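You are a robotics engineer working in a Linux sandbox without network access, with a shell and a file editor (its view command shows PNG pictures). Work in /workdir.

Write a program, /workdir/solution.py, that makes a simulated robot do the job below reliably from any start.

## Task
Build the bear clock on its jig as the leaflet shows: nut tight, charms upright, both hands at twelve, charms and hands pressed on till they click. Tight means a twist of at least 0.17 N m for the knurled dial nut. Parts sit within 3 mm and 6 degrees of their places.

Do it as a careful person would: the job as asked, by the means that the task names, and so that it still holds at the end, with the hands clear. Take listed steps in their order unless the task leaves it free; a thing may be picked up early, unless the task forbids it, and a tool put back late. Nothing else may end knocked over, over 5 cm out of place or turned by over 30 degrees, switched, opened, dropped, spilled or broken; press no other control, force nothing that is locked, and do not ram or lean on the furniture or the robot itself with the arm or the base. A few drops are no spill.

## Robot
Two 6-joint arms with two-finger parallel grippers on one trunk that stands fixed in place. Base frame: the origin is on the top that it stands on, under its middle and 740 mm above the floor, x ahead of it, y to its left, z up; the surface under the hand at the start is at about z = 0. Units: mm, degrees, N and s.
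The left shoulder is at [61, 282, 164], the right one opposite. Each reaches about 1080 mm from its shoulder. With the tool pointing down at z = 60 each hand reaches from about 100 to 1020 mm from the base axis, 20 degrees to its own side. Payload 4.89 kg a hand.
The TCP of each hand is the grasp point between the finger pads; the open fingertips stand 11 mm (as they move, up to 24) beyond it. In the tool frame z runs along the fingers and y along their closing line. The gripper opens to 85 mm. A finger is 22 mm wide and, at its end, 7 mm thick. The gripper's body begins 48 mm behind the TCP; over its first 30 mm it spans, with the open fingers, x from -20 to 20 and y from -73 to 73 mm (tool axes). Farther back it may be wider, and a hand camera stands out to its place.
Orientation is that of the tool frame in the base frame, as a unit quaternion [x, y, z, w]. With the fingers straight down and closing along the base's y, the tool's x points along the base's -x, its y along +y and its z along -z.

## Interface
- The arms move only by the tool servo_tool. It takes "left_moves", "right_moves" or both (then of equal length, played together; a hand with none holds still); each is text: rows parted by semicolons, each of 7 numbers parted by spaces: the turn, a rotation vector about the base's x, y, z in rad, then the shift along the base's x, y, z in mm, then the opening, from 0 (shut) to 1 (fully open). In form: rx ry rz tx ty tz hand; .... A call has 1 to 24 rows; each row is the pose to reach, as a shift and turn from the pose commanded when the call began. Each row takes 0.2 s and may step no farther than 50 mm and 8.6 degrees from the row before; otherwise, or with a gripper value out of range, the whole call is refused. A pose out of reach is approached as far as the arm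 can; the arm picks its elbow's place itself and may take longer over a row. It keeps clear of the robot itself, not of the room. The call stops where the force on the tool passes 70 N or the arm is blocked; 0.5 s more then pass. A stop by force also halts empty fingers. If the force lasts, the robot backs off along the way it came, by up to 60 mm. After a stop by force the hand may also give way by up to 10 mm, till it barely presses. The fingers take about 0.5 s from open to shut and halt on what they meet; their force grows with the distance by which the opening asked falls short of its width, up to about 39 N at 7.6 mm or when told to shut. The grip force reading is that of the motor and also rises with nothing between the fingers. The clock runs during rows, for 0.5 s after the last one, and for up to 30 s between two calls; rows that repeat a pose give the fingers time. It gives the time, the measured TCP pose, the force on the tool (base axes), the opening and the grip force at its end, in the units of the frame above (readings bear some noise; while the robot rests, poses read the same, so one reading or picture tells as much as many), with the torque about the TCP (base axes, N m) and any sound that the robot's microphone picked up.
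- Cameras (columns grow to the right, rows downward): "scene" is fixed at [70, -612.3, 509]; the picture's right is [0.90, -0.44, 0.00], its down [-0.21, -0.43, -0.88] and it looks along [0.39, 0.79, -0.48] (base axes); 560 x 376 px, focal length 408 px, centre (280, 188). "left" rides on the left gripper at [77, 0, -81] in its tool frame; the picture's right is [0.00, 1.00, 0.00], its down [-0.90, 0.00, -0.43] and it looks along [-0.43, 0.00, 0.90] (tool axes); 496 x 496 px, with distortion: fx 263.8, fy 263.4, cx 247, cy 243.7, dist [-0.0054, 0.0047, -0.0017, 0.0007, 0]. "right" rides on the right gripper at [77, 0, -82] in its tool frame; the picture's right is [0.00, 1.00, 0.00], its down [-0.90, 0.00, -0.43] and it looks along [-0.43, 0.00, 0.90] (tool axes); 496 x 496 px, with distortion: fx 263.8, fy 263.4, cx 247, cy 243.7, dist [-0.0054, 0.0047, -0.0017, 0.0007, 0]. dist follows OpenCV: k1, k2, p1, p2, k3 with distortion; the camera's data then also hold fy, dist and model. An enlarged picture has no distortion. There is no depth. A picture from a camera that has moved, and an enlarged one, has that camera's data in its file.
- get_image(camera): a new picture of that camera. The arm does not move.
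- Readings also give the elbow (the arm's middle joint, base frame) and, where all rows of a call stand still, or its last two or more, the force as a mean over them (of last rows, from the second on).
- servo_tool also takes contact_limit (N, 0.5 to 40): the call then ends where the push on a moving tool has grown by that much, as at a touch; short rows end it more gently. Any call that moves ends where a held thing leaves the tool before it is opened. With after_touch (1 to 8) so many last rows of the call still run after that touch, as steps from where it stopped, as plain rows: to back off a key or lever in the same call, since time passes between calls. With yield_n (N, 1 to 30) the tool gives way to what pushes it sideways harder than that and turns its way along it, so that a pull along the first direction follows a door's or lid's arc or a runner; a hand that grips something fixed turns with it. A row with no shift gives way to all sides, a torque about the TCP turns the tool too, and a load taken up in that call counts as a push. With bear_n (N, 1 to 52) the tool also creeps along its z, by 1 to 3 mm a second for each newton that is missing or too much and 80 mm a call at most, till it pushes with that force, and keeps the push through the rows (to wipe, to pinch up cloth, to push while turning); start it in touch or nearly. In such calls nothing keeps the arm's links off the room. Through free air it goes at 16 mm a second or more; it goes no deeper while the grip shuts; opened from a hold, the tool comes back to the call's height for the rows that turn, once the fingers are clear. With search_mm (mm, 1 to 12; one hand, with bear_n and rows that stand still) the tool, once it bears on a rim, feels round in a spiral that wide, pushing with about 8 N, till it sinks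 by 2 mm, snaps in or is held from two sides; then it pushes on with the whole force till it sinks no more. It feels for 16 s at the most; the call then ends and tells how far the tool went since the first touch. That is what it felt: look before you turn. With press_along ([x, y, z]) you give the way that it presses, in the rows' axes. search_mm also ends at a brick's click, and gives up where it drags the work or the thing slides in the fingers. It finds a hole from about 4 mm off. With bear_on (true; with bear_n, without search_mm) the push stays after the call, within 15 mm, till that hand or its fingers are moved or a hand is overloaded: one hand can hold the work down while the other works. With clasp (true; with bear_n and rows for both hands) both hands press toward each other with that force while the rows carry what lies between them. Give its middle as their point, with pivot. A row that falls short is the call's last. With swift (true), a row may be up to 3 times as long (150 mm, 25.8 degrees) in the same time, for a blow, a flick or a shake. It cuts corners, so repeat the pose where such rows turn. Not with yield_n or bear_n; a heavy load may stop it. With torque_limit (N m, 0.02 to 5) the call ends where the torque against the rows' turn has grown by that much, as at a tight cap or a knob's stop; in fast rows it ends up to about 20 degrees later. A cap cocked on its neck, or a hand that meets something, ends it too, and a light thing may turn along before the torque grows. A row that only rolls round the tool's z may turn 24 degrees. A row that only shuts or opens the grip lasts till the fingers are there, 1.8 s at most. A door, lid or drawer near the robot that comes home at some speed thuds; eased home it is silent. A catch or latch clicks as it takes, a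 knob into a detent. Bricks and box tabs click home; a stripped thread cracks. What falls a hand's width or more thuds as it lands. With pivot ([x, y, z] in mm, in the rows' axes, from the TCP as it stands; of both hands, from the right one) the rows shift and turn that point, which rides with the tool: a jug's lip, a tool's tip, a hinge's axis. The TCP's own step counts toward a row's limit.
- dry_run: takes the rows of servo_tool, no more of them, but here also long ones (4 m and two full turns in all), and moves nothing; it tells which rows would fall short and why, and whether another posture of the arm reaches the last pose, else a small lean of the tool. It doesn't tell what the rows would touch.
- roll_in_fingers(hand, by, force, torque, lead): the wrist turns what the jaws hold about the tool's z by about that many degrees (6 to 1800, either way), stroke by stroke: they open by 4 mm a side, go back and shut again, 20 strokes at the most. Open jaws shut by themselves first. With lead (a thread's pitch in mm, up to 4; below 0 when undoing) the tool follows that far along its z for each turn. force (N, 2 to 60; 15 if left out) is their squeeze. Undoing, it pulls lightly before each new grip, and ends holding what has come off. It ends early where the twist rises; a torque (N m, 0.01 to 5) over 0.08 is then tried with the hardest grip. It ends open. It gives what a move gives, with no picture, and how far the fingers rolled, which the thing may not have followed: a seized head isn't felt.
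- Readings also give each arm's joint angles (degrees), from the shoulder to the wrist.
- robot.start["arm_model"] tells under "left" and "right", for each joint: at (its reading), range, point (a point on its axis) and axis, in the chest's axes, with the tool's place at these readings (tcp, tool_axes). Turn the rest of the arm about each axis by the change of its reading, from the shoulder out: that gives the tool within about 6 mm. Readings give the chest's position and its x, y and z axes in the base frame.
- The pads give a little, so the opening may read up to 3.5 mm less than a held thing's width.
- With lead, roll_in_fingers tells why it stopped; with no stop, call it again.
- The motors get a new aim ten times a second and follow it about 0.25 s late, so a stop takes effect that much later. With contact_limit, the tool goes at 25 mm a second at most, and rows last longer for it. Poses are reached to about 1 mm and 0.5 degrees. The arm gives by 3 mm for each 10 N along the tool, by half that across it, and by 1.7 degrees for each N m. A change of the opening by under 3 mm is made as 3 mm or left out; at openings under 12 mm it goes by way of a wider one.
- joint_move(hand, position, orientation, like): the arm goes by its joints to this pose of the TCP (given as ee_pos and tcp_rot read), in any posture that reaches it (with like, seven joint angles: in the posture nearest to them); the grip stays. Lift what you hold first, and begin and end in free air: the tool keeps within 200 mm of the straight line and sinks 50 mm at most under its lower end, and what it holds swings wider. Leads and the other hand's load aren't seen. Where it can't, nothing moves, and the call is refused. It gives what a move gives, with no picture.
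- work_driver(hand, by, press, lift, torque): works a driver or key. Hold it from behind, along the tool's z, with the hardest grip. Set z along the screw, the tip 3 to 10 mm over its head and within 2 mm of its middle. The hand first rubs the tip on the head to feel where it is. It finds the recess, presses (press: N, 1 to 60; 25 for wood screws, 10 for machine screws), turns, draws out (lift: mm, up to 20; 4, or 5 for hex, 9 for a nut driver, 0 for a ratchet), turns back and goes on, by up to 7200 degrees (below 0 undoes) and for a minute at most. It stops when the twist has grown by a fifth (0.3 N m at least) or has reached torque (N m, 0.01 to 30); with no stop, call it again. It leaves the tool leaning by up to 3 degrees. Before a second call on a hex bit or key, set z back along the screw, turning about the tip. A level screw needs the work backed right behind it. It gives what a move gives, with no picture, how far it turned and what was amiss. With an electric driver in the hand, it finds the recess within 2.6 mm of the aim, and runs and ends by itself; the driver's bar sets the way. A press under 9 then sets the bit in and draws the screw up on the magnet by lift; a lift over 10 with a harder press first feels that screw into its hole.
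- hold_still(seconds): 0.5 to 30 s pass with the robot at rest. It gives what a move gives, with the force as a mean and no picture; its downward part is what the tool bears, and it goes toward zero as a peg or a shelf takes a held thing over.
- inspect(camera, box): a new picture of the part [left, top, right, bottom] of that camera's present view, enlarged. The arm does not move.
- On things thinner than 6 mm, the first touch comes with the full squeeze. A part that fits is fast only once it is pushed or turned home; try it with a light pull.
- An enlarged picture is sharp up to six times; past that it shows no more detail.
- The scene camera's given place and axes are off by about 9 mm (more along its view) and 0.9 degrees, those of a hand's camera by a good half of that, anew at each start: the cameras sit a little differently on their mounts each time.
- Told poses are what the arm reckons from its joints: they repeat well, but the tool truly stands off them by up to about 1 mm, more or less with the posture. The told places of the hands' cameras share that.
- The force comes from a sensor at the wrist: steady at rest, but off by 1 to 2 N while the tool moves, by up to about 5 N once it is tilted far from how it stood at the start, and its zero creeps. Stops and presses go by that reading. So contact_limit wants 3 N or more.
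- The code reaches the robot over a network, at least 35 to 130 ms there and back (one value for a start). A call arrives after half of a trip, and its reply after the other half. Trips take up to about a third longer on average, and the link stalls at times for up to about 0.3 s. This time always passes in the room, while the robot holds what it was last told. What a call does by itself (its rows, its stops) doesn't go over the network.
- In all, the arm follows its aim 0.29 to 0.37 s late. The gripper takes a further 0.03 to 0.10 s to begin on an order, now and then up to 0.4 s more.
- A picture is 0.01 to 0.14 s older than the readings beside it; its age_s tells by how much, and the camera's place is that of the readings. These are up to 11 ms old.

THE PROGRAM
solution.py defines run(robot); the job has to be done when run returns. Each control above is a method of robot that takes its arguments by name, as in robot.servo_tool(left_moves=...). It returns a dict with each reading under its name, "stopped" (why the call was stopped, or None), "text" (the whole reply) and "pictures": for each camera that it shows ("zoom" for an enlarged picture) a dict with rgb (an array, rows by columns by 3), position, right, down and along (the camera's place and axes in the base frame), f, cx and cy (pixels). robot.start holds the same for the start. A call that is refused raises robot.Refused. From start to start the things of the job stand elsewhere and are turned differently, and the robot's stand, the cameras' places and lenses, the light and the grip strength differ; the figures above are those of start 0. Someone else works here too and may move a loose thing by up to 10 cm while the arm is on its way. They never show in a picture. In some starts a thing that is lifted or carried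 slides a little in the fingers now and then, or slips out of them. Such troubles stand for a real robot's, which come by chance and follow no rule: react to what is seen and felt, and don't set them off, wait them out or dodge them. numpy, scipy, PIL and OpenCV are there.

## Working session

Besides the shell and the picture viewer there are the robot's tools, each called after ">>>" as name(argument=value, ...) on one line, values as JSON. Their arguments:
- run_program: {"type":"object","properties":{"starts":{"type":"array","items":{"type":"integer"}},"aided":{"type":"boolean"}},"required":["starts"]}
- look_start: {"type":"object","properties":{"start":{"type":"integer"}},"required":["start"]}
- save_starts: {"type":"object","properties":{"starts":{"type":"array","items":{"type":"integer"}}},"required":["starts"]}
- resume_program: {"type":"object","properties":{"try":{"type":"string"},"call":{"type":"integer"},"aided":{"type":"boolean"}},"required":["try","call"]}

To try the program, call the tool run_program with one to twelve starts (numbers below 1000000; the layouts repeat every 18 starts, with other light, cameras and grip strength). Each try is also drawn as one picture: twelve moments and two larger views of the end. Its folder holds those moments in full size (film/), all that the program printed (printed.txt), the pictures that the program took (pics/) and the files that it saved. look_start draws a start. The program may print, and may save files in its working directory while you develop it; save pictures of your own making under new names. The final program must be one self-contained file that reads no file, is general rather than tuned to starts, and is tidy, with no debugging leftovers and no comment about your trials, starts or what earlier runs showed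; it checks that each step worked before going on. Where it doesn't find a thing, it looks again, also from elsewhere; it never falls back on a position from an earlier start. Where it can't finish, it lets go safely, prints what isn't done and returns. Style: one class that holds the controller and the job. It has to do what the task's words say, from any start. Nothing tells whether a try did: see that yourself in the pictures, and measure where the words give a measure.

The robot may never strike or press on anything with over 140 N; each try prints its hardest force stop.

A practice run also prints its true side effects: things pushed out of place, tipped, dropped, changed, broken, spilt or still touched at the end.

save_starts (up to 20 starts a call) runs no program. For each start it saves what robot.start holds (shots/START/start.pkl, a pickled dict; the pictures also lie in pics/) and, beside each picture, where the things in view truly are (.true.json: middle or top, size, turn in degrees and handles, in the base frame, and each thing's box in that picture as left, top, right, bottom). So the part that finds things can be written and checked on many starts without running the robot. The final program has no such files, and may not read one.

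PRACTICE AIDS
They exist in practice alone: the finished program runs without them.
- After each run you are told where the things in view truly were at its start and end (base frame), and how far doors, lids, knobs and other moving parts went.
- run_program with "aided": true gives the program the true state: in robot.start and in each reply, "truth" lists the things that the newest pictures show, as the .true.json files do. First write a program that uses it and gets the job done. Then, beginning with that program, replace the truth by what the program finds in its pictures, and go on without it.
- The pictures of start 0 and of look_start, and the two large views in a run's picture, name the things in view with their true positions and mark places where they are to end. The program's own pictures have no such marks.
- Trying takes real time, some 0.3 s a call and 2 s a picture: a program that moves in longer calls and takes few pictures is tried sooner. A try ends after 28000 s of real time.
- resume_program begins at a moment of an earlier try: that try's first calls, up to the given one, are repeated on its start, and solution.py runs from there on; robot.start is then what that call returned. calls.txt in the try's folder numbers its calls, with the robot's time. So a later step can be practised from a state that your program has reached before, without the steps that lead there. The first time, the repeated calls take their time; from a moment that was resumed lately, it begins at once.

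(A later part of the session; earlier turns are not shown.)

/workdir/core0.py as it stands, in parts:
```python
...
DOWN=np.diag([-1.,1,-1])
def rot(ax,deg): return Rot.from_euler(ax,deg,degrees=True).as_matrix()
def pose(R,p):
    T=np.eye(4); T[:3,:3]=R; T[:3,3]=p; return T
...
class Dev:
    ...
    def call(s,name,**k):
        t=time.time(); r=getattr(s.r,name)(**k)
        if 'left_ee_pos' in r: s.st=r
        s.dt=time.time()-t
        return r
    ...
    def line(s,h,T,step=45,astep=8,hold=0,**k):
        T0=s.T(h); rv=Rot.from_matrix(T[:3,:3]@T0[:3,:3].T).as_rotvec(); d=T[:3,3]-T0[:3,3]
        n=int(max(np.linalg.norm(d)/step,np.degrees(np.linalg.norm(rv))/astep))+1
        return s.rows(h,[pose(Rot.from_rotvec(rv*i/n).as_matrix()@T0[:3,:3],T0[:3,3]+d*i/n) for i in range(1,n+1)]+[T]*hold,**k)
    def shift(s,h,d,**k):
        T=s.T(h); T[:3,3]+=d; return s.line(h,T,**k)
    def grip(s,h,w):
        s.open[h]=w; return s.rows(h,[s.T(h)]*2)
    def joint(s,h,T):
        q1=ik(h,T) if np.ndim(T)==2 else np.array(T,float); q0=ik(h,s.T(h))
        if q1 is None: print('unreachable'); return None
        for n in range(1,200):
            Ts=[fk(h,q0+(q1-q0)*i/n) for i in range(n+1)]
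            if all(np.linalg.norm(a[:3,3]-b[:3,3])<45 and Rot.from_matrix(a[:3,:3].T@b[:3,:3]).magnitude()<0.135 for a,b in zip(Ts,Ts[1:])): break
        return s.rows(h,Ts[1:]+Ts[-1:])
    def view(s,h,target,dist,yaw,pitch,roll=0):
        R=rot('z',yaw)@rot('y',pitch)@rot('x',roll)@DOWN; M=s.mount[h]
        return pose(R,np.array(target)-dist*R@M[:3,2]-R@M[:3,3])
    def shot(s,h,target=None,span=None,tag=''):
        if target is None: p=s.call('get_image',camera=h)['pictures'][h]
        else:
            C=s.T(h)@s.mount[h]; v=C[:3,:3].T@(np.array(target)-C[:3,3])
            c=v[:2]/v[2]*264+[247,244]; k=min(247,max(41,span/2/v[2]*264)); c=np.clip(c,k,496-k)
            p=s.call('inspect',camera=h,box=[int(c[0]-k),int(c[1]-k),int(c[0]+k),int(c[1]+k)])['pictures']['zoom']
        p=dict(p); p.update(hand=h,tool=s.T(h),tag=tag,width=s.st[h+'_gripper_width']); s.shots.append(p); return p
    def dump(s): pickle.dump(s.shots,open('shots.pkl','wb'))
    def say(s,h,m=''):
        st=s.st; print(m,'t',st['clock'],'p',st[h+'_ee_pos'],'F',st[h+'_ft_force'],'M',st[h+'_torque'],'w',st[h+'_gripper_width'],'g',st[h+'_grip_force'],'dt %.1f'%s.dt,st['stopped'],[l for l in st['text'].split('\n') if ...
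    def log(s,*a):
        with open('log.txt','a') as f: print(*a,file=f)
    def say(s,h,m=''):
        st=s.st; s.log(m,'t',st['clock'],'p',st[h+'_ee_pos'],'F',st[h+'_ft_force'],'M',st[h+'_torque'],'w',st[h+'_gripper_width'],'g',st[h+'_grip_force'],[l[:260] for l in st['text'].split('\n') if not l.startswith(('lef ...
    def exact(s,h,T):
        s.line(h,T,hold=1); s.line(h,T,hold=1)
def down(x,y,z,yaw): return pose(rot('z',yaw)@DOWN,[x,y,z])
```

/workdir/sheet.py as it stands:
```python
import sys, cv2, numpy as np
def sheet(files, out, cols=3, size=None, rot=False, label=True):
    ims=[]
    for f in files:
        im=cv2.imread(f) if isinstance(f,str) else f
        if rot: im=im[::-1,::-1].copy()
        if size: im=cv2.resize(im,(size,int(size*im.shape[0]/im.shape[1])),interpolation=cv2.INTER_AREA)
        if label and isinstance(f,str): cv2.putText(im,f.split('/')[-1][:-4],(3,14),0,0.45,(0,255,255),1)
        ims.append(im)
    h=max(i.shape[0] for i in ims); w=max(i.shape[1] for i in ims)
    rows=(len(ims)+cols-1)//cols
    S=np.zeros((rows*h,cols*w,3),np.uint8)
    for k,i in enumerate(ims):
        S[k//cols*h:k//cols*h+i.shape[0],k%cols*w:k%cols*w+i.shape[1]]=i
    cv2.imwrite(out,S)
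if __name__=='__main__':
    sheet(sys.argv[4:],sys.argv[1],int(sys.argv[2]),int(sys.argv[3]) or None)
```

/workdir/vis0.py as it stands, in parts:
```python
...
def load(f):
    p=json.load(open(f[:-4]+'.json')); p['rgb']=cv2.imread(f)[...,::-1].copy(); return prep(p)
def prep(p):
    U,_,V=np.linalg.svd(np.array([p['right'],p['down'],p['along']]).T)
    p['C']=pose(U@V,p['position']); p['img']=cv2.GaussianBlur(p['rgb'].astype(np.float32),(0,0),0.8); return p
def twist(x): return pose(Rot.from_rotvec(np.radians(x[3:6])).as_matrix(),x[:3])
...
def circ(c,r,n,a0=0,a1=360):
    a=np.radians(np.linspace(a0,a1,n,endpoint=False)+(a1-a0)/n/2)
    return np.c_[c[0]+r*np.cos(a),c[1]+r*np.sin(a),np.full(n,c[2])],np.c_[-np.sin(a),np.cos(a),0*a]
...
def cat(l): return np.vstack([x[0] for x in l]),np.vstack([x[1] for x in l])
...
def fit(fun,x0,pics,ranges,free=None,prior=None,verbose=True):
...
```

View /workdir/tmp/a.png

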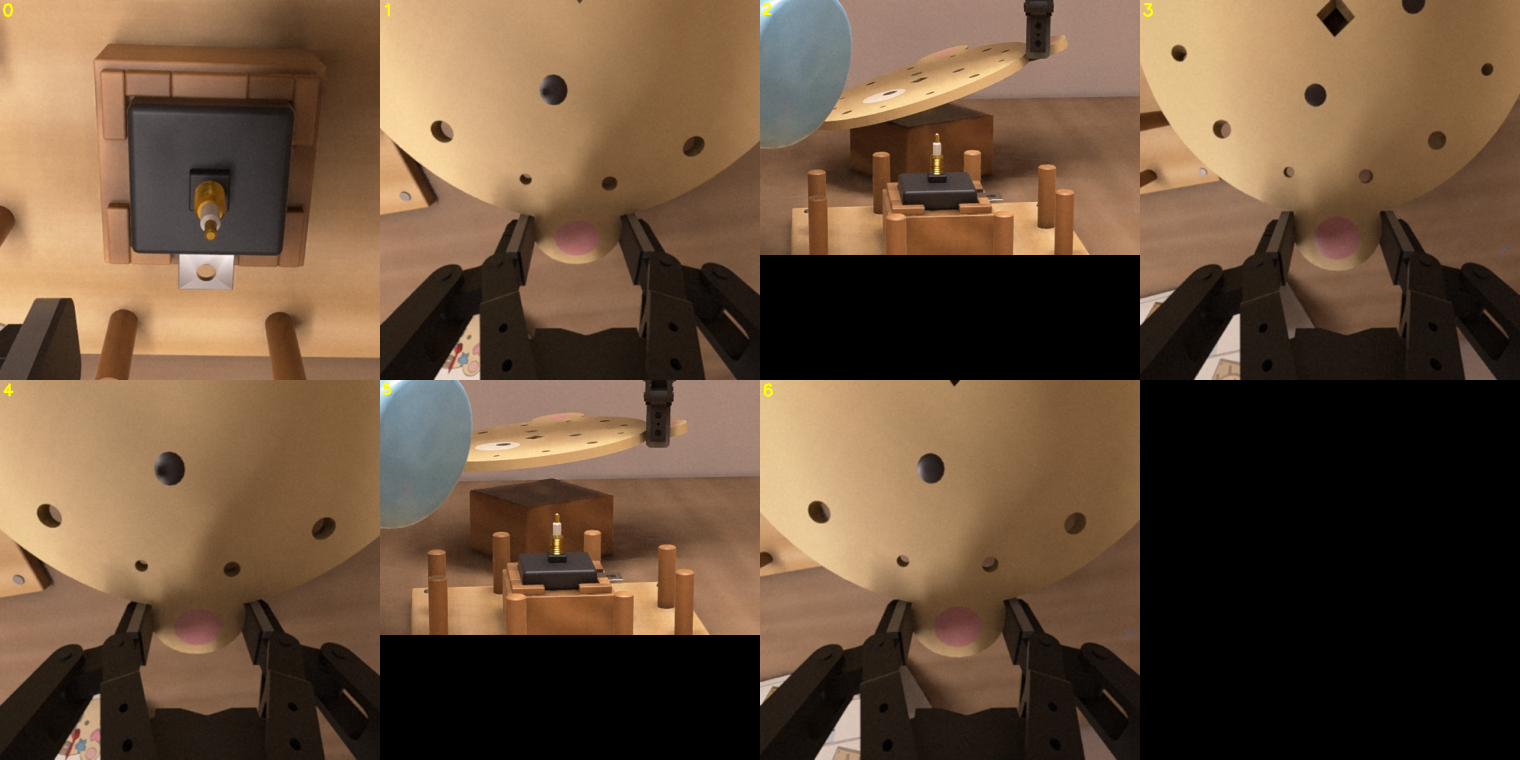

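```bash
cd /workdir
tail -8 runs/009_start12/calls.txt | tr '\n' ';'
cat > exp.py <<'EOF'
import sys; sys.path.insert(0,'/workdir')
from core0 import *
from vis0 import *
np.set_printoptions(precision=2,suppress=True,linewidth=150)
DL=twist(np.array([-5.52,2.82,-2.94,0.043,0.308,-0.332]))
def dial_model():
    l=[circ((0,0,0),108,60,155,385),circ((0,0,0),108,10,72,108)]
    for k in range(12):
        a=np.radians(30*k); l.append(circ((86*np.sin(a),86*np.cos(a),0),(5,4,3)[k%3],12))
    for s in(-1,1): l+=[circ((s*76.4,87.1,0),27,16,90-s*45-85,90-s*45+85),circ((s*80.2,91.5,0),13.5,16),circ((s*34.4,22,0),5.9,10)]
    return cat(l)
def fit_dial(p,M0,ranges):
    P,T=dial_model(); prep(p)
    def fun(x,p):
        M=M0@twist(x); return P@M[:3,:3].T+M[:3,3],T@M[:3,:3].T,DL
    return M0@twist(fit(fun,np.zeros(6),[p],ranges,verbose=False))
def full(d,h):
    p=dict(d.call('inspect',camera=h,box=[0,0,496,496])['pictures']['zoom']); p['tool']=d.T(h); d.shots.append(dict(p)); return p
def scene(d,box=[225,165,325,232]): d.shots.append(d.call('inspect',camera='scene',box=box)['pictures']['zoom'])
def show(M): return M[:3,3],Rot.from_matrix(M[:3,:3]).as_euler('zxy',degrees=True)
EOF
cat > solution.py <<'EOF'
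exec(open('/workdir/exp.py').read())
def run(robot):
    d=Dev(robot); h='left'; d.open[h]=0
    try:
        G=np.linalg.inv(pose(rot('z',48.75)@DOWN,[114.5*np.cos(np.radians(48.75)),114.5*np.sin(np.radians(48.75)),3.5]))
        G=pose(rot('y',0),[0,0,8])@pose(rot('y',-4),[0,0,0])@pose(np.eye(3),[0,0,-8])@G
        p=full(d,h); M=fit_dial(p,d.T(h)@G,[20,14,10,6,4,2]); d.log('held',show(M)); G=np.linalg.inv(d.T(h))@M
        goal=lambda z:pose(rot('z',-89.43),[303.85,358.39,z])@np.linalg.inv(G)
        d.line(h,goal(125),step=20,astep=4,hold=1)
        p=full(d,h); M=fit_dial(p,d.T(h)@G,[10,6,4,2]); d.log('held',show(M)); G=np.linalg.inv(d.T(h))@M
        d.exact(h,goal(112)); d.say(h,'hover'); scene(d)
        d.line(h,goal(67),step=3,contact_limit=4); d.say(h,'down'); scene(d)
        p=full(d,h); M=fit_dial(p,d.T(h)@G,[10,6,4,2]); d.log('held',show(M))
        d.grip(h,70); d.shift(h,[0,0,110]); scene(d)
        d.joint(h,d.view(h,[304,358,70],280,-20,15)); p=d.shot(h,[304,358,70],260); M=fit_dial(dict(p),pose(rot('z',-89.43),[303.85,358.39,70]),[10,6,4,2]); d.log('placed',show(M))
        d.shot(h,[304,358,70],40)
        # nut
        d.open[h]=40; d.joint(h,down(517.55,174.39,130,0)); d.exact(h,down(517.55,174.39,50,0)); d.line(h,down(517.55,174.39,25.5,0),step=10,hold=2)
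        d.grip(h,0); d.say(h,'nut'); d.shift(h,[0,0,110]); d.shot(h,(d.T(h)@[0,0,20,1])[:3],50)
        c=M[:2,3]
        d.line(h,down(*c,135,0)); d.exact(h,down(*c,128,0)); d.shot(h,(*c,100),60)
        d.line(h,down(*c,95,0),step=3,contact_limit=4); d.say(h,'nut down'); d.shot(h,(*c,90),60); scene(d)
    finally: d.dump()
EOF
```

```text
42 73.6 s servo_tool;43 73.7 s get_image;44 76.1 s servo_tool;45 78.7 s hold_still;46 78.8 s inspect;47 78.9 s get_image;48 82.0 s servo_tool;49 83.5 s servo_tool;
```

```bash
cd /workdir; ls -la; cat solution.py; cat exp.py; cat core0.py
```

```text
total 88
drwxr-xr-x  7 agent agent 4096 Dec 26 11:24 .
drwxr-xr-x 22 root  root  4096 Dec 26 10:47 ..
-rw-r--r--  1 agent agent 5024 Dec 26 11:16 core0.py
-rw-r--r--  1 agent agent 1097 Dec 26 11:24 exp.py
-rw-r--r--  1 agent agent  379 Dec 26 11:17 last.py
-rw-r--r--  1 agent agent 1592 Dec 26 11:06 m_dial.py
-rw-r--r--  1 agent agent  868 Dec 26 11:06 m_dial2.py
-rw-r--r--  1 agent agent  978 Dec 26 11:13 m_jig.py
-rw-r--r--  1 agent agent 1265 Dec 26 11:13 m_jig2.py
-rw-r--r--  1 agent agent  949 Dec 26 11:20 m_nest.py
-rw-r--r--  1 agent agent 3480 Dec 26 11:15 m_parts.py
drwxr-xr-x  2 agent agent 4096 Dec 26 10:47 pics
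drwxr-xr-x 14 agent agent 4096 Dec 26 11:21 runs
-rw-r--r--  1 agent agent  825 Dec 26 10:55 sheet.py
drwxr-xr-x 20 agent agent 4096 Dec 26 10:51 shots
-rw-r--r--  1 agent agent 1627 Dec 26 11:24 solution.py
drwxr-xr-x  3 agent agent 4096 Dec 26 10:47 start0
drwxr-xr-x  2 agent agent 4096 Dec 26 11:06 tmp
-rw-r--r--  1 agent agent 5061 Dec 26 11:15 vis0.py
exec(open('/workdir/exp.py').read())
def run(robot):
    d=Dev(robot); h='left'; d.open[h]=0
    try:
        G=np.linalg.inv(pose(rot('z',48.75)@DOWN,[114.5*np.cos(np.radians(48.75)),114.5*np.sin(np.radians(48.75)),3.5]))
        G=pose(rot('y',0),[0,0,8])@pose(rot('y',-4),[0,0,0])@pose(np.eye(3),[0,0,-8])@G
        p=full(d,h); M=fit_dial(p,d.T(h)@G,[20,14,10,6,4,2]); d.log('held',show(M)); G=np.linalg.inv(d.T(h))@M
        goal=lambda z:pose(rot('z',-89.43),[303.85,358.39,z])@np.linalg.inv(G)
        d.line(h,goal(125),step=20,astep=4,hold=1)
        p=full(d,h); M=fit_dial(p,d.T(h)@G,[10,6,4,2]); d.log('held',show(M)); G=np.linalg.inv(d.T(h))@M
        d.exact(h,goal(112)); d.say(h,'hover'); scene(d)
        d.line(h,goal(67),step=3,contact_limit=4); d.say(h,'down'); scene(d)
        p=full(d,h); M=fit_dial(p,d.T(h)@G,[10,6,4,2]); d.log('held',show(M))
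        d.grip(h,70); d.shift(h,[0,0,110]); scene(d)
        d.joint(h,d.view(h,[304,358,70],280,-20,15)); p=d.shot(h,[304,358,70],260); M=fit_dial(dict(p),pose(rot('z',-89.43),[303.85,358.39,70]),[10,6,4,2]); d.log('placed',show(M))
        d.shot(h,[304,358,70],40)
        # nut
        d.open[h]=40; d.joint(h,down(517.55,174.39,130,0)); d.exact(h,down(517.55,174.39,50,0)); d.line(h,down(517.55,174.39,25.5,0),step=10,hold=2)
        d.grip(h,0); d.say(h,'nut'); d.shift(h,[0,0,110]); d.shot(h,(d.T(h)@[0,0,20,1])[:3],50)
        c=M[:2,3]
        d.line(h,down(*c,135,0)); d.exact(h,down(*c,128,0)); d.shot(h,(*c,100),60)
        d.line(h,down(*c,95,0),step=3,contact_limit=4); d.say(h,'nut down'); d.shot(h,(*c,90),60); scene(d)
    finally: d.dump()
import sys; sys.path.insert(0,'/workdir')
from core0 import *
from vis0 import *
np.set_printoptions(precision=2,suppress=True,linewidth=150)
DL=twist(np.array([-5.52,2.82,-2.94,0.043,0.308,-0.332]))
def dial_model():
    l=[circ((0,0,0),108,60,155,385),circ((0,0,0),108,10,72,108)]
    for k in range(12):
        a=np.radians(30*k); l.append(circ((86*np.sin(a),86*np.cos(a),0),(5,4,3)[k%3],12))
    for s in(-1,1): l+=[circ((s*76.4,87.1,0),27,16,90-s*45-85,90-s*45+85),circ((s*80.2,91.5,0),13.5,16),circ((s*34.4,22,0),5.9,10)]
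    return cat(l)
def fit_dial(p,M0,ranges):
    P,T=dial_model(); prep(p)
    def fun(x,p):
        M=M0@twist(x); return P@M[:3,:3].T+M[:3,3],T@M[:3,:3].T,DL
    return M0@twist(fit(fun,np.zeros(6),[p],ranges,verbose=False))
def full(d,h):
    p=dict(d.call('inspect',camera=h,box=[0,0,496,496])['pictures']['zoom']); p['tool']=d.T(h); d.shots.append(dict(p)); return p
def scene(d,box=[225,165,325,232]): d.shots.append(d.call('inspect',camera='scene',box=box)['pictures']['zoom'])
def show(M): return M[:3,3],Rot.from_matrix(M[:3,:3]).as_euler('zxy',degrees=True)
import numpy as np, cv2, time, json, pickle
from scipy.spatial.transform import Rotation as Rot
DOWN=np.diag([-1.,1,-1])
def rot(ax,deg): return Rot.from_euler(ax,deg,degrees=True).as_matrix()
def pose(R,p):
    T=np.eye(4); T[:3,:3]=R; T[:3,3]=p; return T
def ik(h,T):
    s=1 if h=='left' else -1
    B=np.array([60,420*s,164.]); z=T[:3,2]; W=T[:3,3]-242*z-B
    d=np.hypot(*W[:2])
    if d<140: return None
    hd=np.arctan2(W[1],W[0])+s*np.arcsin(134/d)
    u=np.array([np.cos(hd),np.sin(hd),0]); n=np.array([-u[1],u[0],0])
    w=np.cross(z,n); w/=np.linalg.norm(w)
    V=W-100*w; r=V@u
    c=(r*r+V[2]**2-425**2-392**2)/(2*425*392)
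    if abs(c)>1: return None
    e=np.arccos(c); q2=np.arctan2(r,V[2])-np.arctan2(392*np.sin(e),425+392*c)
    q5=q2+e+np.pi/2-np.arctan2(w@u,w[2])
    q7=s*np.arctan2(np.cross(w,T[:3,0])@z,-w@T[:3,0])
    return np.degrees([-s*hd,q2,e,q5,np.pi/2+s*np.arcsin(z@n),q7])
def fk(h,q):
    s=1 if h=='left' else -1
    q=np.radians(q); hd=-s*q[0]
    u=np.array([np.cos(hd),np.sin(hd),0]); n=np.array([-u[1],u[0],0]); up=np.array([0,0,1.])
    d=lambda a: np.sin(a)*u+np.cos(a)*up
    w=d(q[1]+q[2]+np.pi/2-q[3])
    W=np.array([60,420*s,164.])+425*d(q[1])+392*d(q[1]+q[2])-s*134*n+100*w
    b=s*(q[4]-np.pi/2); z=np.cos(b)*np.cross(n,w)+np.sin(b)*n
    x=-np.cos(q[5])*w+s*np.sin(q[5])*np.cross(z,w)
    return pose(np.array([x,np.cross(z,x),z]).T,W+242*z)
class Dev:
    def __init__(s,robot):
        s.r=robot; s.st=robot.start; s.open={h:min(85,s.st[h+'_gripper_width']) for h in('left','right')}
        s.mount={h:pose(np.array([[0,1,0],[-0.9023,0,-0.431],[-0.431,0,0.9023]]).T,[76.6,0,-81.4]) for h in s.open}
        s.shots=[]
    def call(s,name,**k):
        t=time.time(); r=getattr(s.r,name)(**k)
        if 'left_ee_pos' in r: s.st=r
        s.dt=time.time()-t
        return r
    def T(s,h): return pose(Rot.from_quat(s.st[h+'_tcp_rot']).as_matrix(),s.st[h+'_ee_pos'])
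    def q(s,h): return np.delete(np.array(s.st[h+'_joint angles'],float),2)
    def rows(s,h,Ts,**k):
        for i in range(0,len(Ts),24):
            T0=s.T(h)
            txt=';'.join(' '.join('%.4f'%v for v in [*Rot.from_matrix(T[:3,:3]@T0[:3,:3].T).as_rotvec(),*(T[:3,3]-T0[:3,3]),s.open[h]/85]) for T in Ts[i:i+24])
            r=s.call('servo_tool',**{h+'_moves':txt},**k)
            if r['stopped']: break
        return r
    def line(s,h,T,step=45,astep=8,hold=0,**k):
        T0=s.T(h); rv=Rot.from_matrix(T[:3,:3]@T0[:3,:3].T).as_rotvec(); d=T[:3,3]-T0[:3,3]
        n=int(max(np.linalg.norm(d)/step,np.degrees(np.linalg.norm(rv))/astep))+1
        return s.rows(h,[pose(Rot.from_rotvec(rv*i/n).as_matrix()@T0[:3,:3],T0[:3,3]+d*i/n) for i in range(1,n+1)]+[T]*hold,**k)
    def shift(s,h,d,**k):
        T=s.T(h); T[:3,3]+=d; return s.line(h,T,**k)
    def grip(s,h,w):
        s.open[h]=w; return s.rows(h,[s.T(h)]*2)
    def joint(s,h,T):
        q1=ik(h,T) if np.ndim(T)==2 else np.array(T,float); q0=ik(h,s.T(h))
        if q1 is None: print('unreachable'); return None
        for n in range(1,200):
            Ts=[fk(h,q0+(q1-q0)*i/n) for i in range(n+1)]
            if all(np.linalg.norm(a[:3,3]-b[:3,3])<45 and Rot.from_matrix(a[:3,:3].T@b[:3,:3]).magnitude()<0.135 for a,b in zip(Ts,Ts[1:])): break
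        return s.rows(h,Ts[1:]+Ts[-1:])
    def view(s,h,target,dist,yaw,pitch,roll=0):
        R=rot('z',yaw)@rot('y',pitch)@rot('x',roll)@DOWN; M=s.mount[h]
        return pose(R,np.array(target)-dist*R@M[:3,2]-R@M[:3,3])
    def shot(s,h,target=None,span=None,tag=''):
        if target is None: p=s.call('get_image',camera=h)['pictures'][h]
        else:
            C=s.T(h)@s.mount[h]; v=C[:3,:3].T@(np.array(target)-C[:3,3])
            c=v[:2]/v[2]*264+[247,244]; k=min(247,max(41,span/2/v[2]*264)); c=np.clip(c,k,496-k)
            p=s.call('inspect',camera=h,box=[int(c[0]-k),int(c[1]-k),int(c[0]+k),int(c[1]+k)])['pictures']['zoom']
        p=dict(p); p.update(hand=h,tool=s.T(h),tag=tag,width=s.st[h+'_gripper_width']); s.shots.append(p); return p
    def dump(s): pickle.dump(s.shots,open('shots.pkl','wb'))
    def say(s,h,m=''):
        st=s.st; print(m,'t',st['clock'],'p',st[h+'_ee_pos'],'F',st[h+'_ft_force'],'M',st[h+'_torque'],'w',st[h+'_gripper_width'],'g',st[h+'_grip_force'],'dt %.1f'%s.dt,st['stopped'],[l for l in st['text'].split('\n') if not l.startswith(('left_','right_','chest','clock'))])
    def log(s,*a):
        with open('log.txt','a') as f: print(*a,file=f)
    def say(s,h,m=''):
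        st=s.st; s.log(m,'t',st['clock'],'p',st[h+'_ee_pos'],'F',st[h+'_ft_force'],'M',st[h+'_torque'],'w',st[h+'_gripper_width'],'g',st[h+'_grip_force'],[l[:260] for l in st['text'].split('\n') if not l.startswith(('left_','right_','chest','clock','left joints allow','right joints allow'))],[k for k in st if not k.startswith(('left_','right_','chest','clock','left joints allow','right joints allow','text','stopped','pictures'))])
    def exact(s,h,T):
        s.line(h,T,hold=1); s.line(h,T,hold=1)
def down(x,y,z,yaw): return pose(rot('z',yaw)@DOWN,[x,y,z])
```

```bash
cd /workdir; cat vis0.py; cat last.py; ls runs; cat shots/0/pics/*left*.true.json | head -80
```

```text
import numpy as np, cv2, json, glob
from scipy.spatial.transform import Rotation as Rot
from scipy.optimize import least_squares
from core0 import pose, rot
def load(f):
    p=json.load(open(f[:-4]+'.json')); p['rgb']=cv2.imread(f)[...,::-1].copy(); return prep(p)
def prep(p):
    U,_,V=np.linalg.svd(np.array([p['right'],p['down'],p['along']]).T)
    p['C']=pose(U@V,p['position']); p['img']=cv2.GaussianBlur(p['rgb'].astype(np.float32),(0,0),0.8); return p
def twist(x): return pose(Rot.from_rotvec(np.radians(x[3:6])).as_matrix(),x[:3])
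def proj(p,P,D=np.eye(4),off=0.5):
    C=p['C']@D; v=(P-C[:3,3])@C[:3,:3]
    return v[:,:2]/v[:,2:]*p['f']+[p['cx']-off,p['cy']-off]
def unproj(p,uv,z,D=np.eye(4)):
    C=p['C']@D; uv=np.atleast_2d(uv); r=np.c_[(uv-[p['cx']-.5,p['cy']-.5])/p['f'],np.ones(len(uv))]@C[:3,:3].T
    return C[:3,3]+r*((z-C[2,3])/r[:,2:])
def circ(c,r,n,a0=0,a1=360):
    a=np.radians(np.linspace(a0,a1,n,endpoint=False)+(a1-a0)/n/2)
    return np.c_[c[0]+r*np.cos(a),c[1]+r*np.sin(a),np.full(n,c[2])],np.c_[-np.sin(a),np.cos(a),0*a]
def seg(a,b,n,m=0.12):
    a=np.array(a,float);b=np.array(b,float);t=np.linspace(m,1-m,n)[:,None]
    return a+t*(b-a),np.tile((b-a)/np.linalg.norm(b-a),(n,1))
def cat(l): return np.vstack([x[0] for x in l]),np.vstack([x[1] for x in l])
def edges(p,uv,n,rng,sig=None):
    s=np.arange(-int(rng)-2,int(rng)+3).astype(np.float32); t=np.c_[-n[:,1],n[:,0]]
    prof=0
    for k in(-1,0,1):
        xy=((uv+k*t)[:,None]+s[None,:,None]*n[:,None]).astype(np.float32)
        prof=prof+cv2.remap(p['img'],xy[...,0],xy[...,1],cv2.INTER_LINEAR,borderMode=cv2.BORDER_REPLICATE)/3
    g=np.linalg.norm(prof[:,2:]-prof[:,:-2],axis=2); s=s[1:-1]
    k=np.argmax((g*np.exp(-.5*(s/rng)**2))[:,1:-1],1)+1; i=np.arange(len(k))
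    a,b,c=g[i,k-1],g[i,k],g[i,k+1]; ok=(b>=a)&(b>=c)&(b>6)&(uv>3).all(1)&(uv<492).all(1)
    return uv+n*(s[k]+.5*(a-c)/np.minimum(a-2*b+c,-1e-6)*ok)[:,None],ok
def fit(fun,x0,pics,ranges,free=None,prior=None,verbose=True):
    "fun(x,pic)->(P,T,D[,off])"
    x=np.array(x0,float); free=np.arange(len(x)) if free is None else np.array(free)
    for rng in ranges:
        obs=[]
        for p in pics:
            P,T,*D=fun(x,p); uv=proj(p,P,*D); t=proj(p,P+.1*T,*D)-uv; t/=np.linalg.norm(t,axis=1)[:,None]
            n=np.c_[t[:,1],-t[:,0]]; e,ok=edges(p,uv,n,rng); obs.append((e,n,ok))
        def res(y):
            xx=x.copy(); xx[free]=y; out=[]
            for p,(e,n,ok) in zip(pics,obs):
                P,T,*D=fun(xx,p); out.append(((proj(p,P,*D)-e)*n).sum(1)[ok])
            if prior: out.append(prior(xx))
            return np.concatenate(out)
        r=least_squares(res,x[free],loss='cauchy',f_scale=max(.4,rng/6),max_nfev=12); x[free]=r.x
    if verbose: print('med res',np.median(abs(r.fun)).round(3),'n',len(r.fun))
    return x
def draw(p,P,*D,scale=1,col=(0,255,0)):
    im=cv2.resize(p['rgb'][...,::-1],None,fx=scale,fy=scale,interpolation=cv2.INTER_CUBIC)
    for u in (proj(p,P,*D)+.5)*scale-.5:
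        if abs(u).max()<5000: cv2.circle(im,(int(round(u[0])),int(round(u[1]))),0 if scale==1 else 1,col,-1)
    return im
def resample(o,step):
    o=np.vstack([o,o[:1]]); s=np.r_[0,np.cumsum(np.linalg.norm(np.diff(o,axis=0),axis=1))]
    n=step if isinstance(step,int) else int(s[-1]/step); t=(np.arange(n)+.5)*s[-1]/n
    f=lambda t:np.c_[np.interp(t,s,o[:,0]),np.interp(t,s,o[:,1])]
    d=f(t+.2)-f(t-.2); return f(t),d/np.linalg.norm(d,axis=1)[:,None]
def solid_points(solids):
    P=[];T=[]
    for o,z0,z1,n in solids:
        p,t=resample(np.array(o,float),n)
        for z in (z0,z1): P.append(np.c_[p,np.full(n,z)]); T.append(np.c_[t,np.zeros(n)])
    return np.vstack(P),np.vstack(T)
def sil(solids,M,p,D):
    m=np.zeros((496,496),np.uint8)
    for o,z0,z1,n in solids:
        o=np.array(o,float)
        a,b=[np.round(proj(p,np.c_[o,np.full(len(o),z)]@M[:3,:3].T+M[:3,3],D)*8).astype(np.int32) for z in(z0,z1)]
        for q in [a,b]+[np.array([a[i-1],a[i],b[i],b[i-1]]) for i in range(len(o))]: cv2.fillPoly(m,[q],1,shift=3)
    P,T=solid_points(solids); P=P@M[:3,:3].T+M[:3,3]; T=T@M[:3,:3].T
    uv=proj(p,P,D); t=proj(p,P+.1*T,D)-uv; t/=np.linalg.norm(t,axis=1)[:,None]; n=np.c_[t[:,1],-t[:,0]]
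    g=lambda u:m[np.clip(np.round(u[:,1]).astype(int),0,495),np.clip(np.round(u[:,0]).astype(int),0,495)]
    return (g(uv+2*n)==0)|(g(uv-2*n)==0)
def disc(r,c=(0,0),n=32):
    a=np.arange(n)*2*np.pi/n; return np.c_[c[0]+r*np.cos(a),c[1]+r*np.sin(a)]
def mirror(h):
    h=np.array(h,float); return np.vstack([h,h[-2:0:-1]*[-1,1]])
def fit_solid(make,x,pics,D,stages):
    x=np.array(x,float)
    def M(x): return pose(rot('z',x[2]),[x[0],x[1],0])
    def fun(x,p):
        P,T=solid_points(make(x[3:])); R=rot('z',x[2]); return (P@R.T+[x[0],x[1],0])[p['keep']],(T@R.T)[p['keep']],p.get('D',D)
    for rng,free in stages:
        for p in pics: p['keep']=sil(make(x[3:]),M(x),p,p.get('D',D))
        x=fit(fun,x,pics,[rng],free=range(len(x)) if free is None else free,verbose=rng==stages[-1][0])
    return x,[draw(p,*[fun(x,p)[i] for i in (0,2)]) for p in pics]
import sys,glob,pickle,cv2
from sheet import sheet
d=sorted(glob.glob('runs/*'))[-1]
print(d); print(open(d+'/log.txt').read())
S=pickle.load(open(d+'/shots.pkl','rb'))
ims=[]
for i,p in enumerate(S):
    im=p['rgb'][...,::-1].copy(); cv2.putText(im,str(i),(3,20),0,0.7,(0,255,255),2); ims.append(im)
if ims: sheet(ims,'tmp/a.png',4,int(sys.argv[1]) if len(sys.argv)>1 else 380)
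002_start1
003_start12
004_start12
005_start12
006_start12
007_start12
007_start3
007_start6
007_start8
007_start9
008_start12
009_start12
{"time_s": 0.0, "things": [{"name": "clock movement", "centre": [503.0, 72.0, 27.0], "size": [56.0, 78.0, 53.0], "yaw": -174.0, "tilt": 0, "foot_top_z": [0.0, 53.0], "box": [88, 165, 141, 204]}, {"name": "bear dial", "centre": [260.0, 584.0, 65.0], "size": [216.0, 222.0, 9.0], "yaw": -55.0, "tilt": 0, "foot_top_z": [60.0, 69.0], "box": [426, -16, 506, 111]}, {"name": "knurled dial nut", "centre": [498.0, -43.0, 5.0], "size": [25.0, 25.0, 10.0], "yaw": 157.0, "tilt": 0, "foot_top_z": [0.0, 10.0], "box": [29, 174, 50, 191]}, {"name": "pegged bear", "centre": [317.0, 94.0, 10.0], "size": [32.0, 26.0, 17.0], "yaw": 116.0, "tilt": 31, "foot_top_z": [-8.0, 28.0], "box": [78, 24, 111, 55]}, {"name": "pegged bear", "centre": [265.0, 8.0, 16.0], "size": [32.0, 26.0, 17.0], "yaw": -95.0, "tilt": 0, "foot_top_z": [7.0, 24.0], "box": [-11, -15, 24, -1]}, {"name": "pegged bear", "centre": [255.0, -47.0, 16.0], "size": [32.0, 26.0, 17.0], "yaw": -107.0, "tilt": 0, "foot_top_z": [7.0, 24.0]}, {"name": "pegged bear", "centre": [245.0, -102.0, 16.0], "size": [32.0, 26.0, 17.0], "yaw": -94.0, "tilt": 0, "foot_top_z": [7.0, 24.0]}, {"name": "pegged heart", "centre": [173.0, -59.0, 9.0], "size": [29.0, 24.0, 17.0], "yaw": -31.0, "tilt": 0, "foot_top_z": [0.0, 17.0]}, {"name": "pegged heart", "centre": [546.0, 238.0, 9.0], "size": [29.0, 24.0, 17.0], "yaw": 2.0, "tilt": 0, "foot_top_z": [0.0, 17.0], "box": [209, 203, 226, 221]}, {"name": "pegged heart", "centre": [508.0, 159.0, 9.0], "size": [29.0, 24.0, 17.0], "yaw": 92.0, "tilt": 0, "foot_top_z": [0.0, 17.0], "box": [156, 181, 176, 197]}, {"name": "pegged heart", "centre": [140.0, 166.0, 9.0], "size": [29.0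, 24.0, 17.0], "yaw": -167.0, "tilt": 0, "foot_top_z": [0.0, 17.0]}, {"name": "pegged star", "centre": [274.0, -219.0, 9.0], "size": [31.0, 29.0, 17.0], "yaw": -91.0, "tilt": 0, "foot_top_z": [0.0, 17.0]}, {"name": "pegged star", "centre": [436.0, 261.0, 9.0], "size": [31.0, 29.0, 17.0], "yaw": 62.0, "tilt": 32, "foot_top_z": [-6.0, 24.0], "box": [218, 132, 240, 154]}, {"name": "pegged star", "centre": [178.0, 59.0, 9.0], "size": [31.0, 29.0, 17.0], "yaw": 38.0, "tilt": 0, "foot_top_z": [0.0, 17.0]}, {"name": "pegged star", "centre": [324.0, -203.0, 9.0], "size": [31.0, 29.0, 17.0], "yaw": -162.0, "tilt": 0, "foot_top_z": [0.0, 17.0]}, {"name": "hour hand", "centre": [641.0, -63.0, 5.0], "size": [16.0, 58.0, 9.0], "yaw": -159.0, "tilt": 0, "foot_top_z": [0.0, 9.0], "box": [44, 252, 71, 265]}]}
```

>>> resume_program(try="009_start12", call=47)

```text
start 12: the program ran to its end; ended at 112 s after 29 calls; force stops 0; side effects: clock nut is still touched; picture: runs/010_start12/film.png
truly, at the start (base frame, mm): clock movement middle [488.0, 357.0, 27.0], turned -62.0 degrees; bear dial middle [313.0, 624.0, 65.0], turned -59.0 degrees; knurled dial nut middle [519.0, 176.0, 5.0], turned -1.0 degrees; pegged bear middle [84.0, 201.0, 9.0], turned 77.0 degrees; pegged bear middle [230.0, 113.0, 16.0], turned -85.0 degrees; pegged bear middle [191.0, 10.0, 10.0], turned 103.0 degrees; pegged bear middle [230.0, -77.0, 9.0], turned -86.0 degrees; pegged heart middle [398.0, 92.0, 9.0], turned -59.0 degrees; pegged heart middle [442.0, 274.0, 9.0], turned 52.0 degrees; pegged heart middle [242.0, 227.0, 9.0], turned -68.0 degrees; pegged heart middle [53.0, 92.0, 9.0], turned -176.0 degrees; pegged star middle [116.0, 264.0, 9.0], turned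 85.0 degrees; pegged star middle [490.0, 76.0, 9.0], turned -35.0 degrees; pegged star middle [445.0, 160.0, 9.0], turned 175.0 degrees; pegged star middle [165.0, 73.0, 9.0], turned -142.0 degrees; hour hand middle [424.0, 28.0, 5.0], turned -89.0 degrees
truly, at the end (base frame, mm): clock movement middle [316.0, 359.0, 73.0], turned -90.0 degrees; bear dial middle [308.0, 359.0, 67.0], turned -90.0 degrees; knurled dial nut middle [305.0, 359.0, 82.0], turned -11.0 degrees; pegged bear middle [84.0, 201.0, 9.0], turned 77.0 degrees; pegged bear middle [230.0, 113.0, 16.0], turned -85.0 degrees; pegged bear middle [191.0, 10.0, 10.0], turned 103.0 degrees; pegged bear middle [230.0, -77.0, 9.0], turned -86.0 degrees; pegged heart middle [398.0, 92.0, 9.0], turned -59.0 degrees; pegged heart middle [442.0, 274.0, 9.0], turned 52.0 degrees; pegged heart middle [242.0, 227.0, 9.0], turned -68.0 degrees; pegged heart middle [53.0, 92.0, 9.0], turned -176.0 degrees; pegged star middle [116.0, 264.0, 9.0], turned 85.0 degrees; pegged star middle [490.0, 76.0, 9.0], turned -35.0 degrees; pegged star middle [445.0, 160.0, 9.0], turned 175.0 degrees; pegged star middle [165.0, 73.0, 9.0], turned -142.0 degrees; hour hand middle [424.0, 28.0, 5.0], turned -89.0 degrees
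```

```bash
cd /workdir; python3 last.py
```

```text
runs/010_start12
held (array([307.81, 617.43, 113.33]), array([-57.08,  -1.57,  -6.76]))
held (array([304.06, 359.04, 123.67]), array([-89.34,  -0.5 ,  -0.49]))
hover t 85.8 p [392.8, 281.9, 115.2] F [-0.1, 0.0, -1.4] M [-0.14, -0.17, 0.01] w 53.6 g 40.0 [] []
down t 89.7 p [392.9, 282.5, 75.6] F [-0.4, -1.2, -1.6] M [0.03, -0.19, -0.01] w 53.6 g 39.5 ["stopped in row 15 (left hand): the force on the tool changed by as much as was asked; the commanded pose now lies on the row's line, as far along as the tool got"] []
held (array([303.67, 358.01,  71.74]), array([-89.29,  -0.18,   0.16]))
placed (array([304.08, 358.76,  71.31]), array([-89.32,  -0.18,   0.08]))
nut t 102.7 p [517.7, 174.3, 25.5] F [-0.1, -0.4, 2.3] M [0.07, 0.03, 0.0] w 24.8 g 39.8 [] []
nut down t 111.5 p [304.1, 358.9, 102.1] F [0.7, 1.2, 1.4] M [-0.14, 0.1, 0.0] w 24.4 g 39.9 ["stopped in row 11 (left hand): the force on the tool changed by as much as was asked; the commanded pose now lies on the row's line, as far along as the tool got"] []
```

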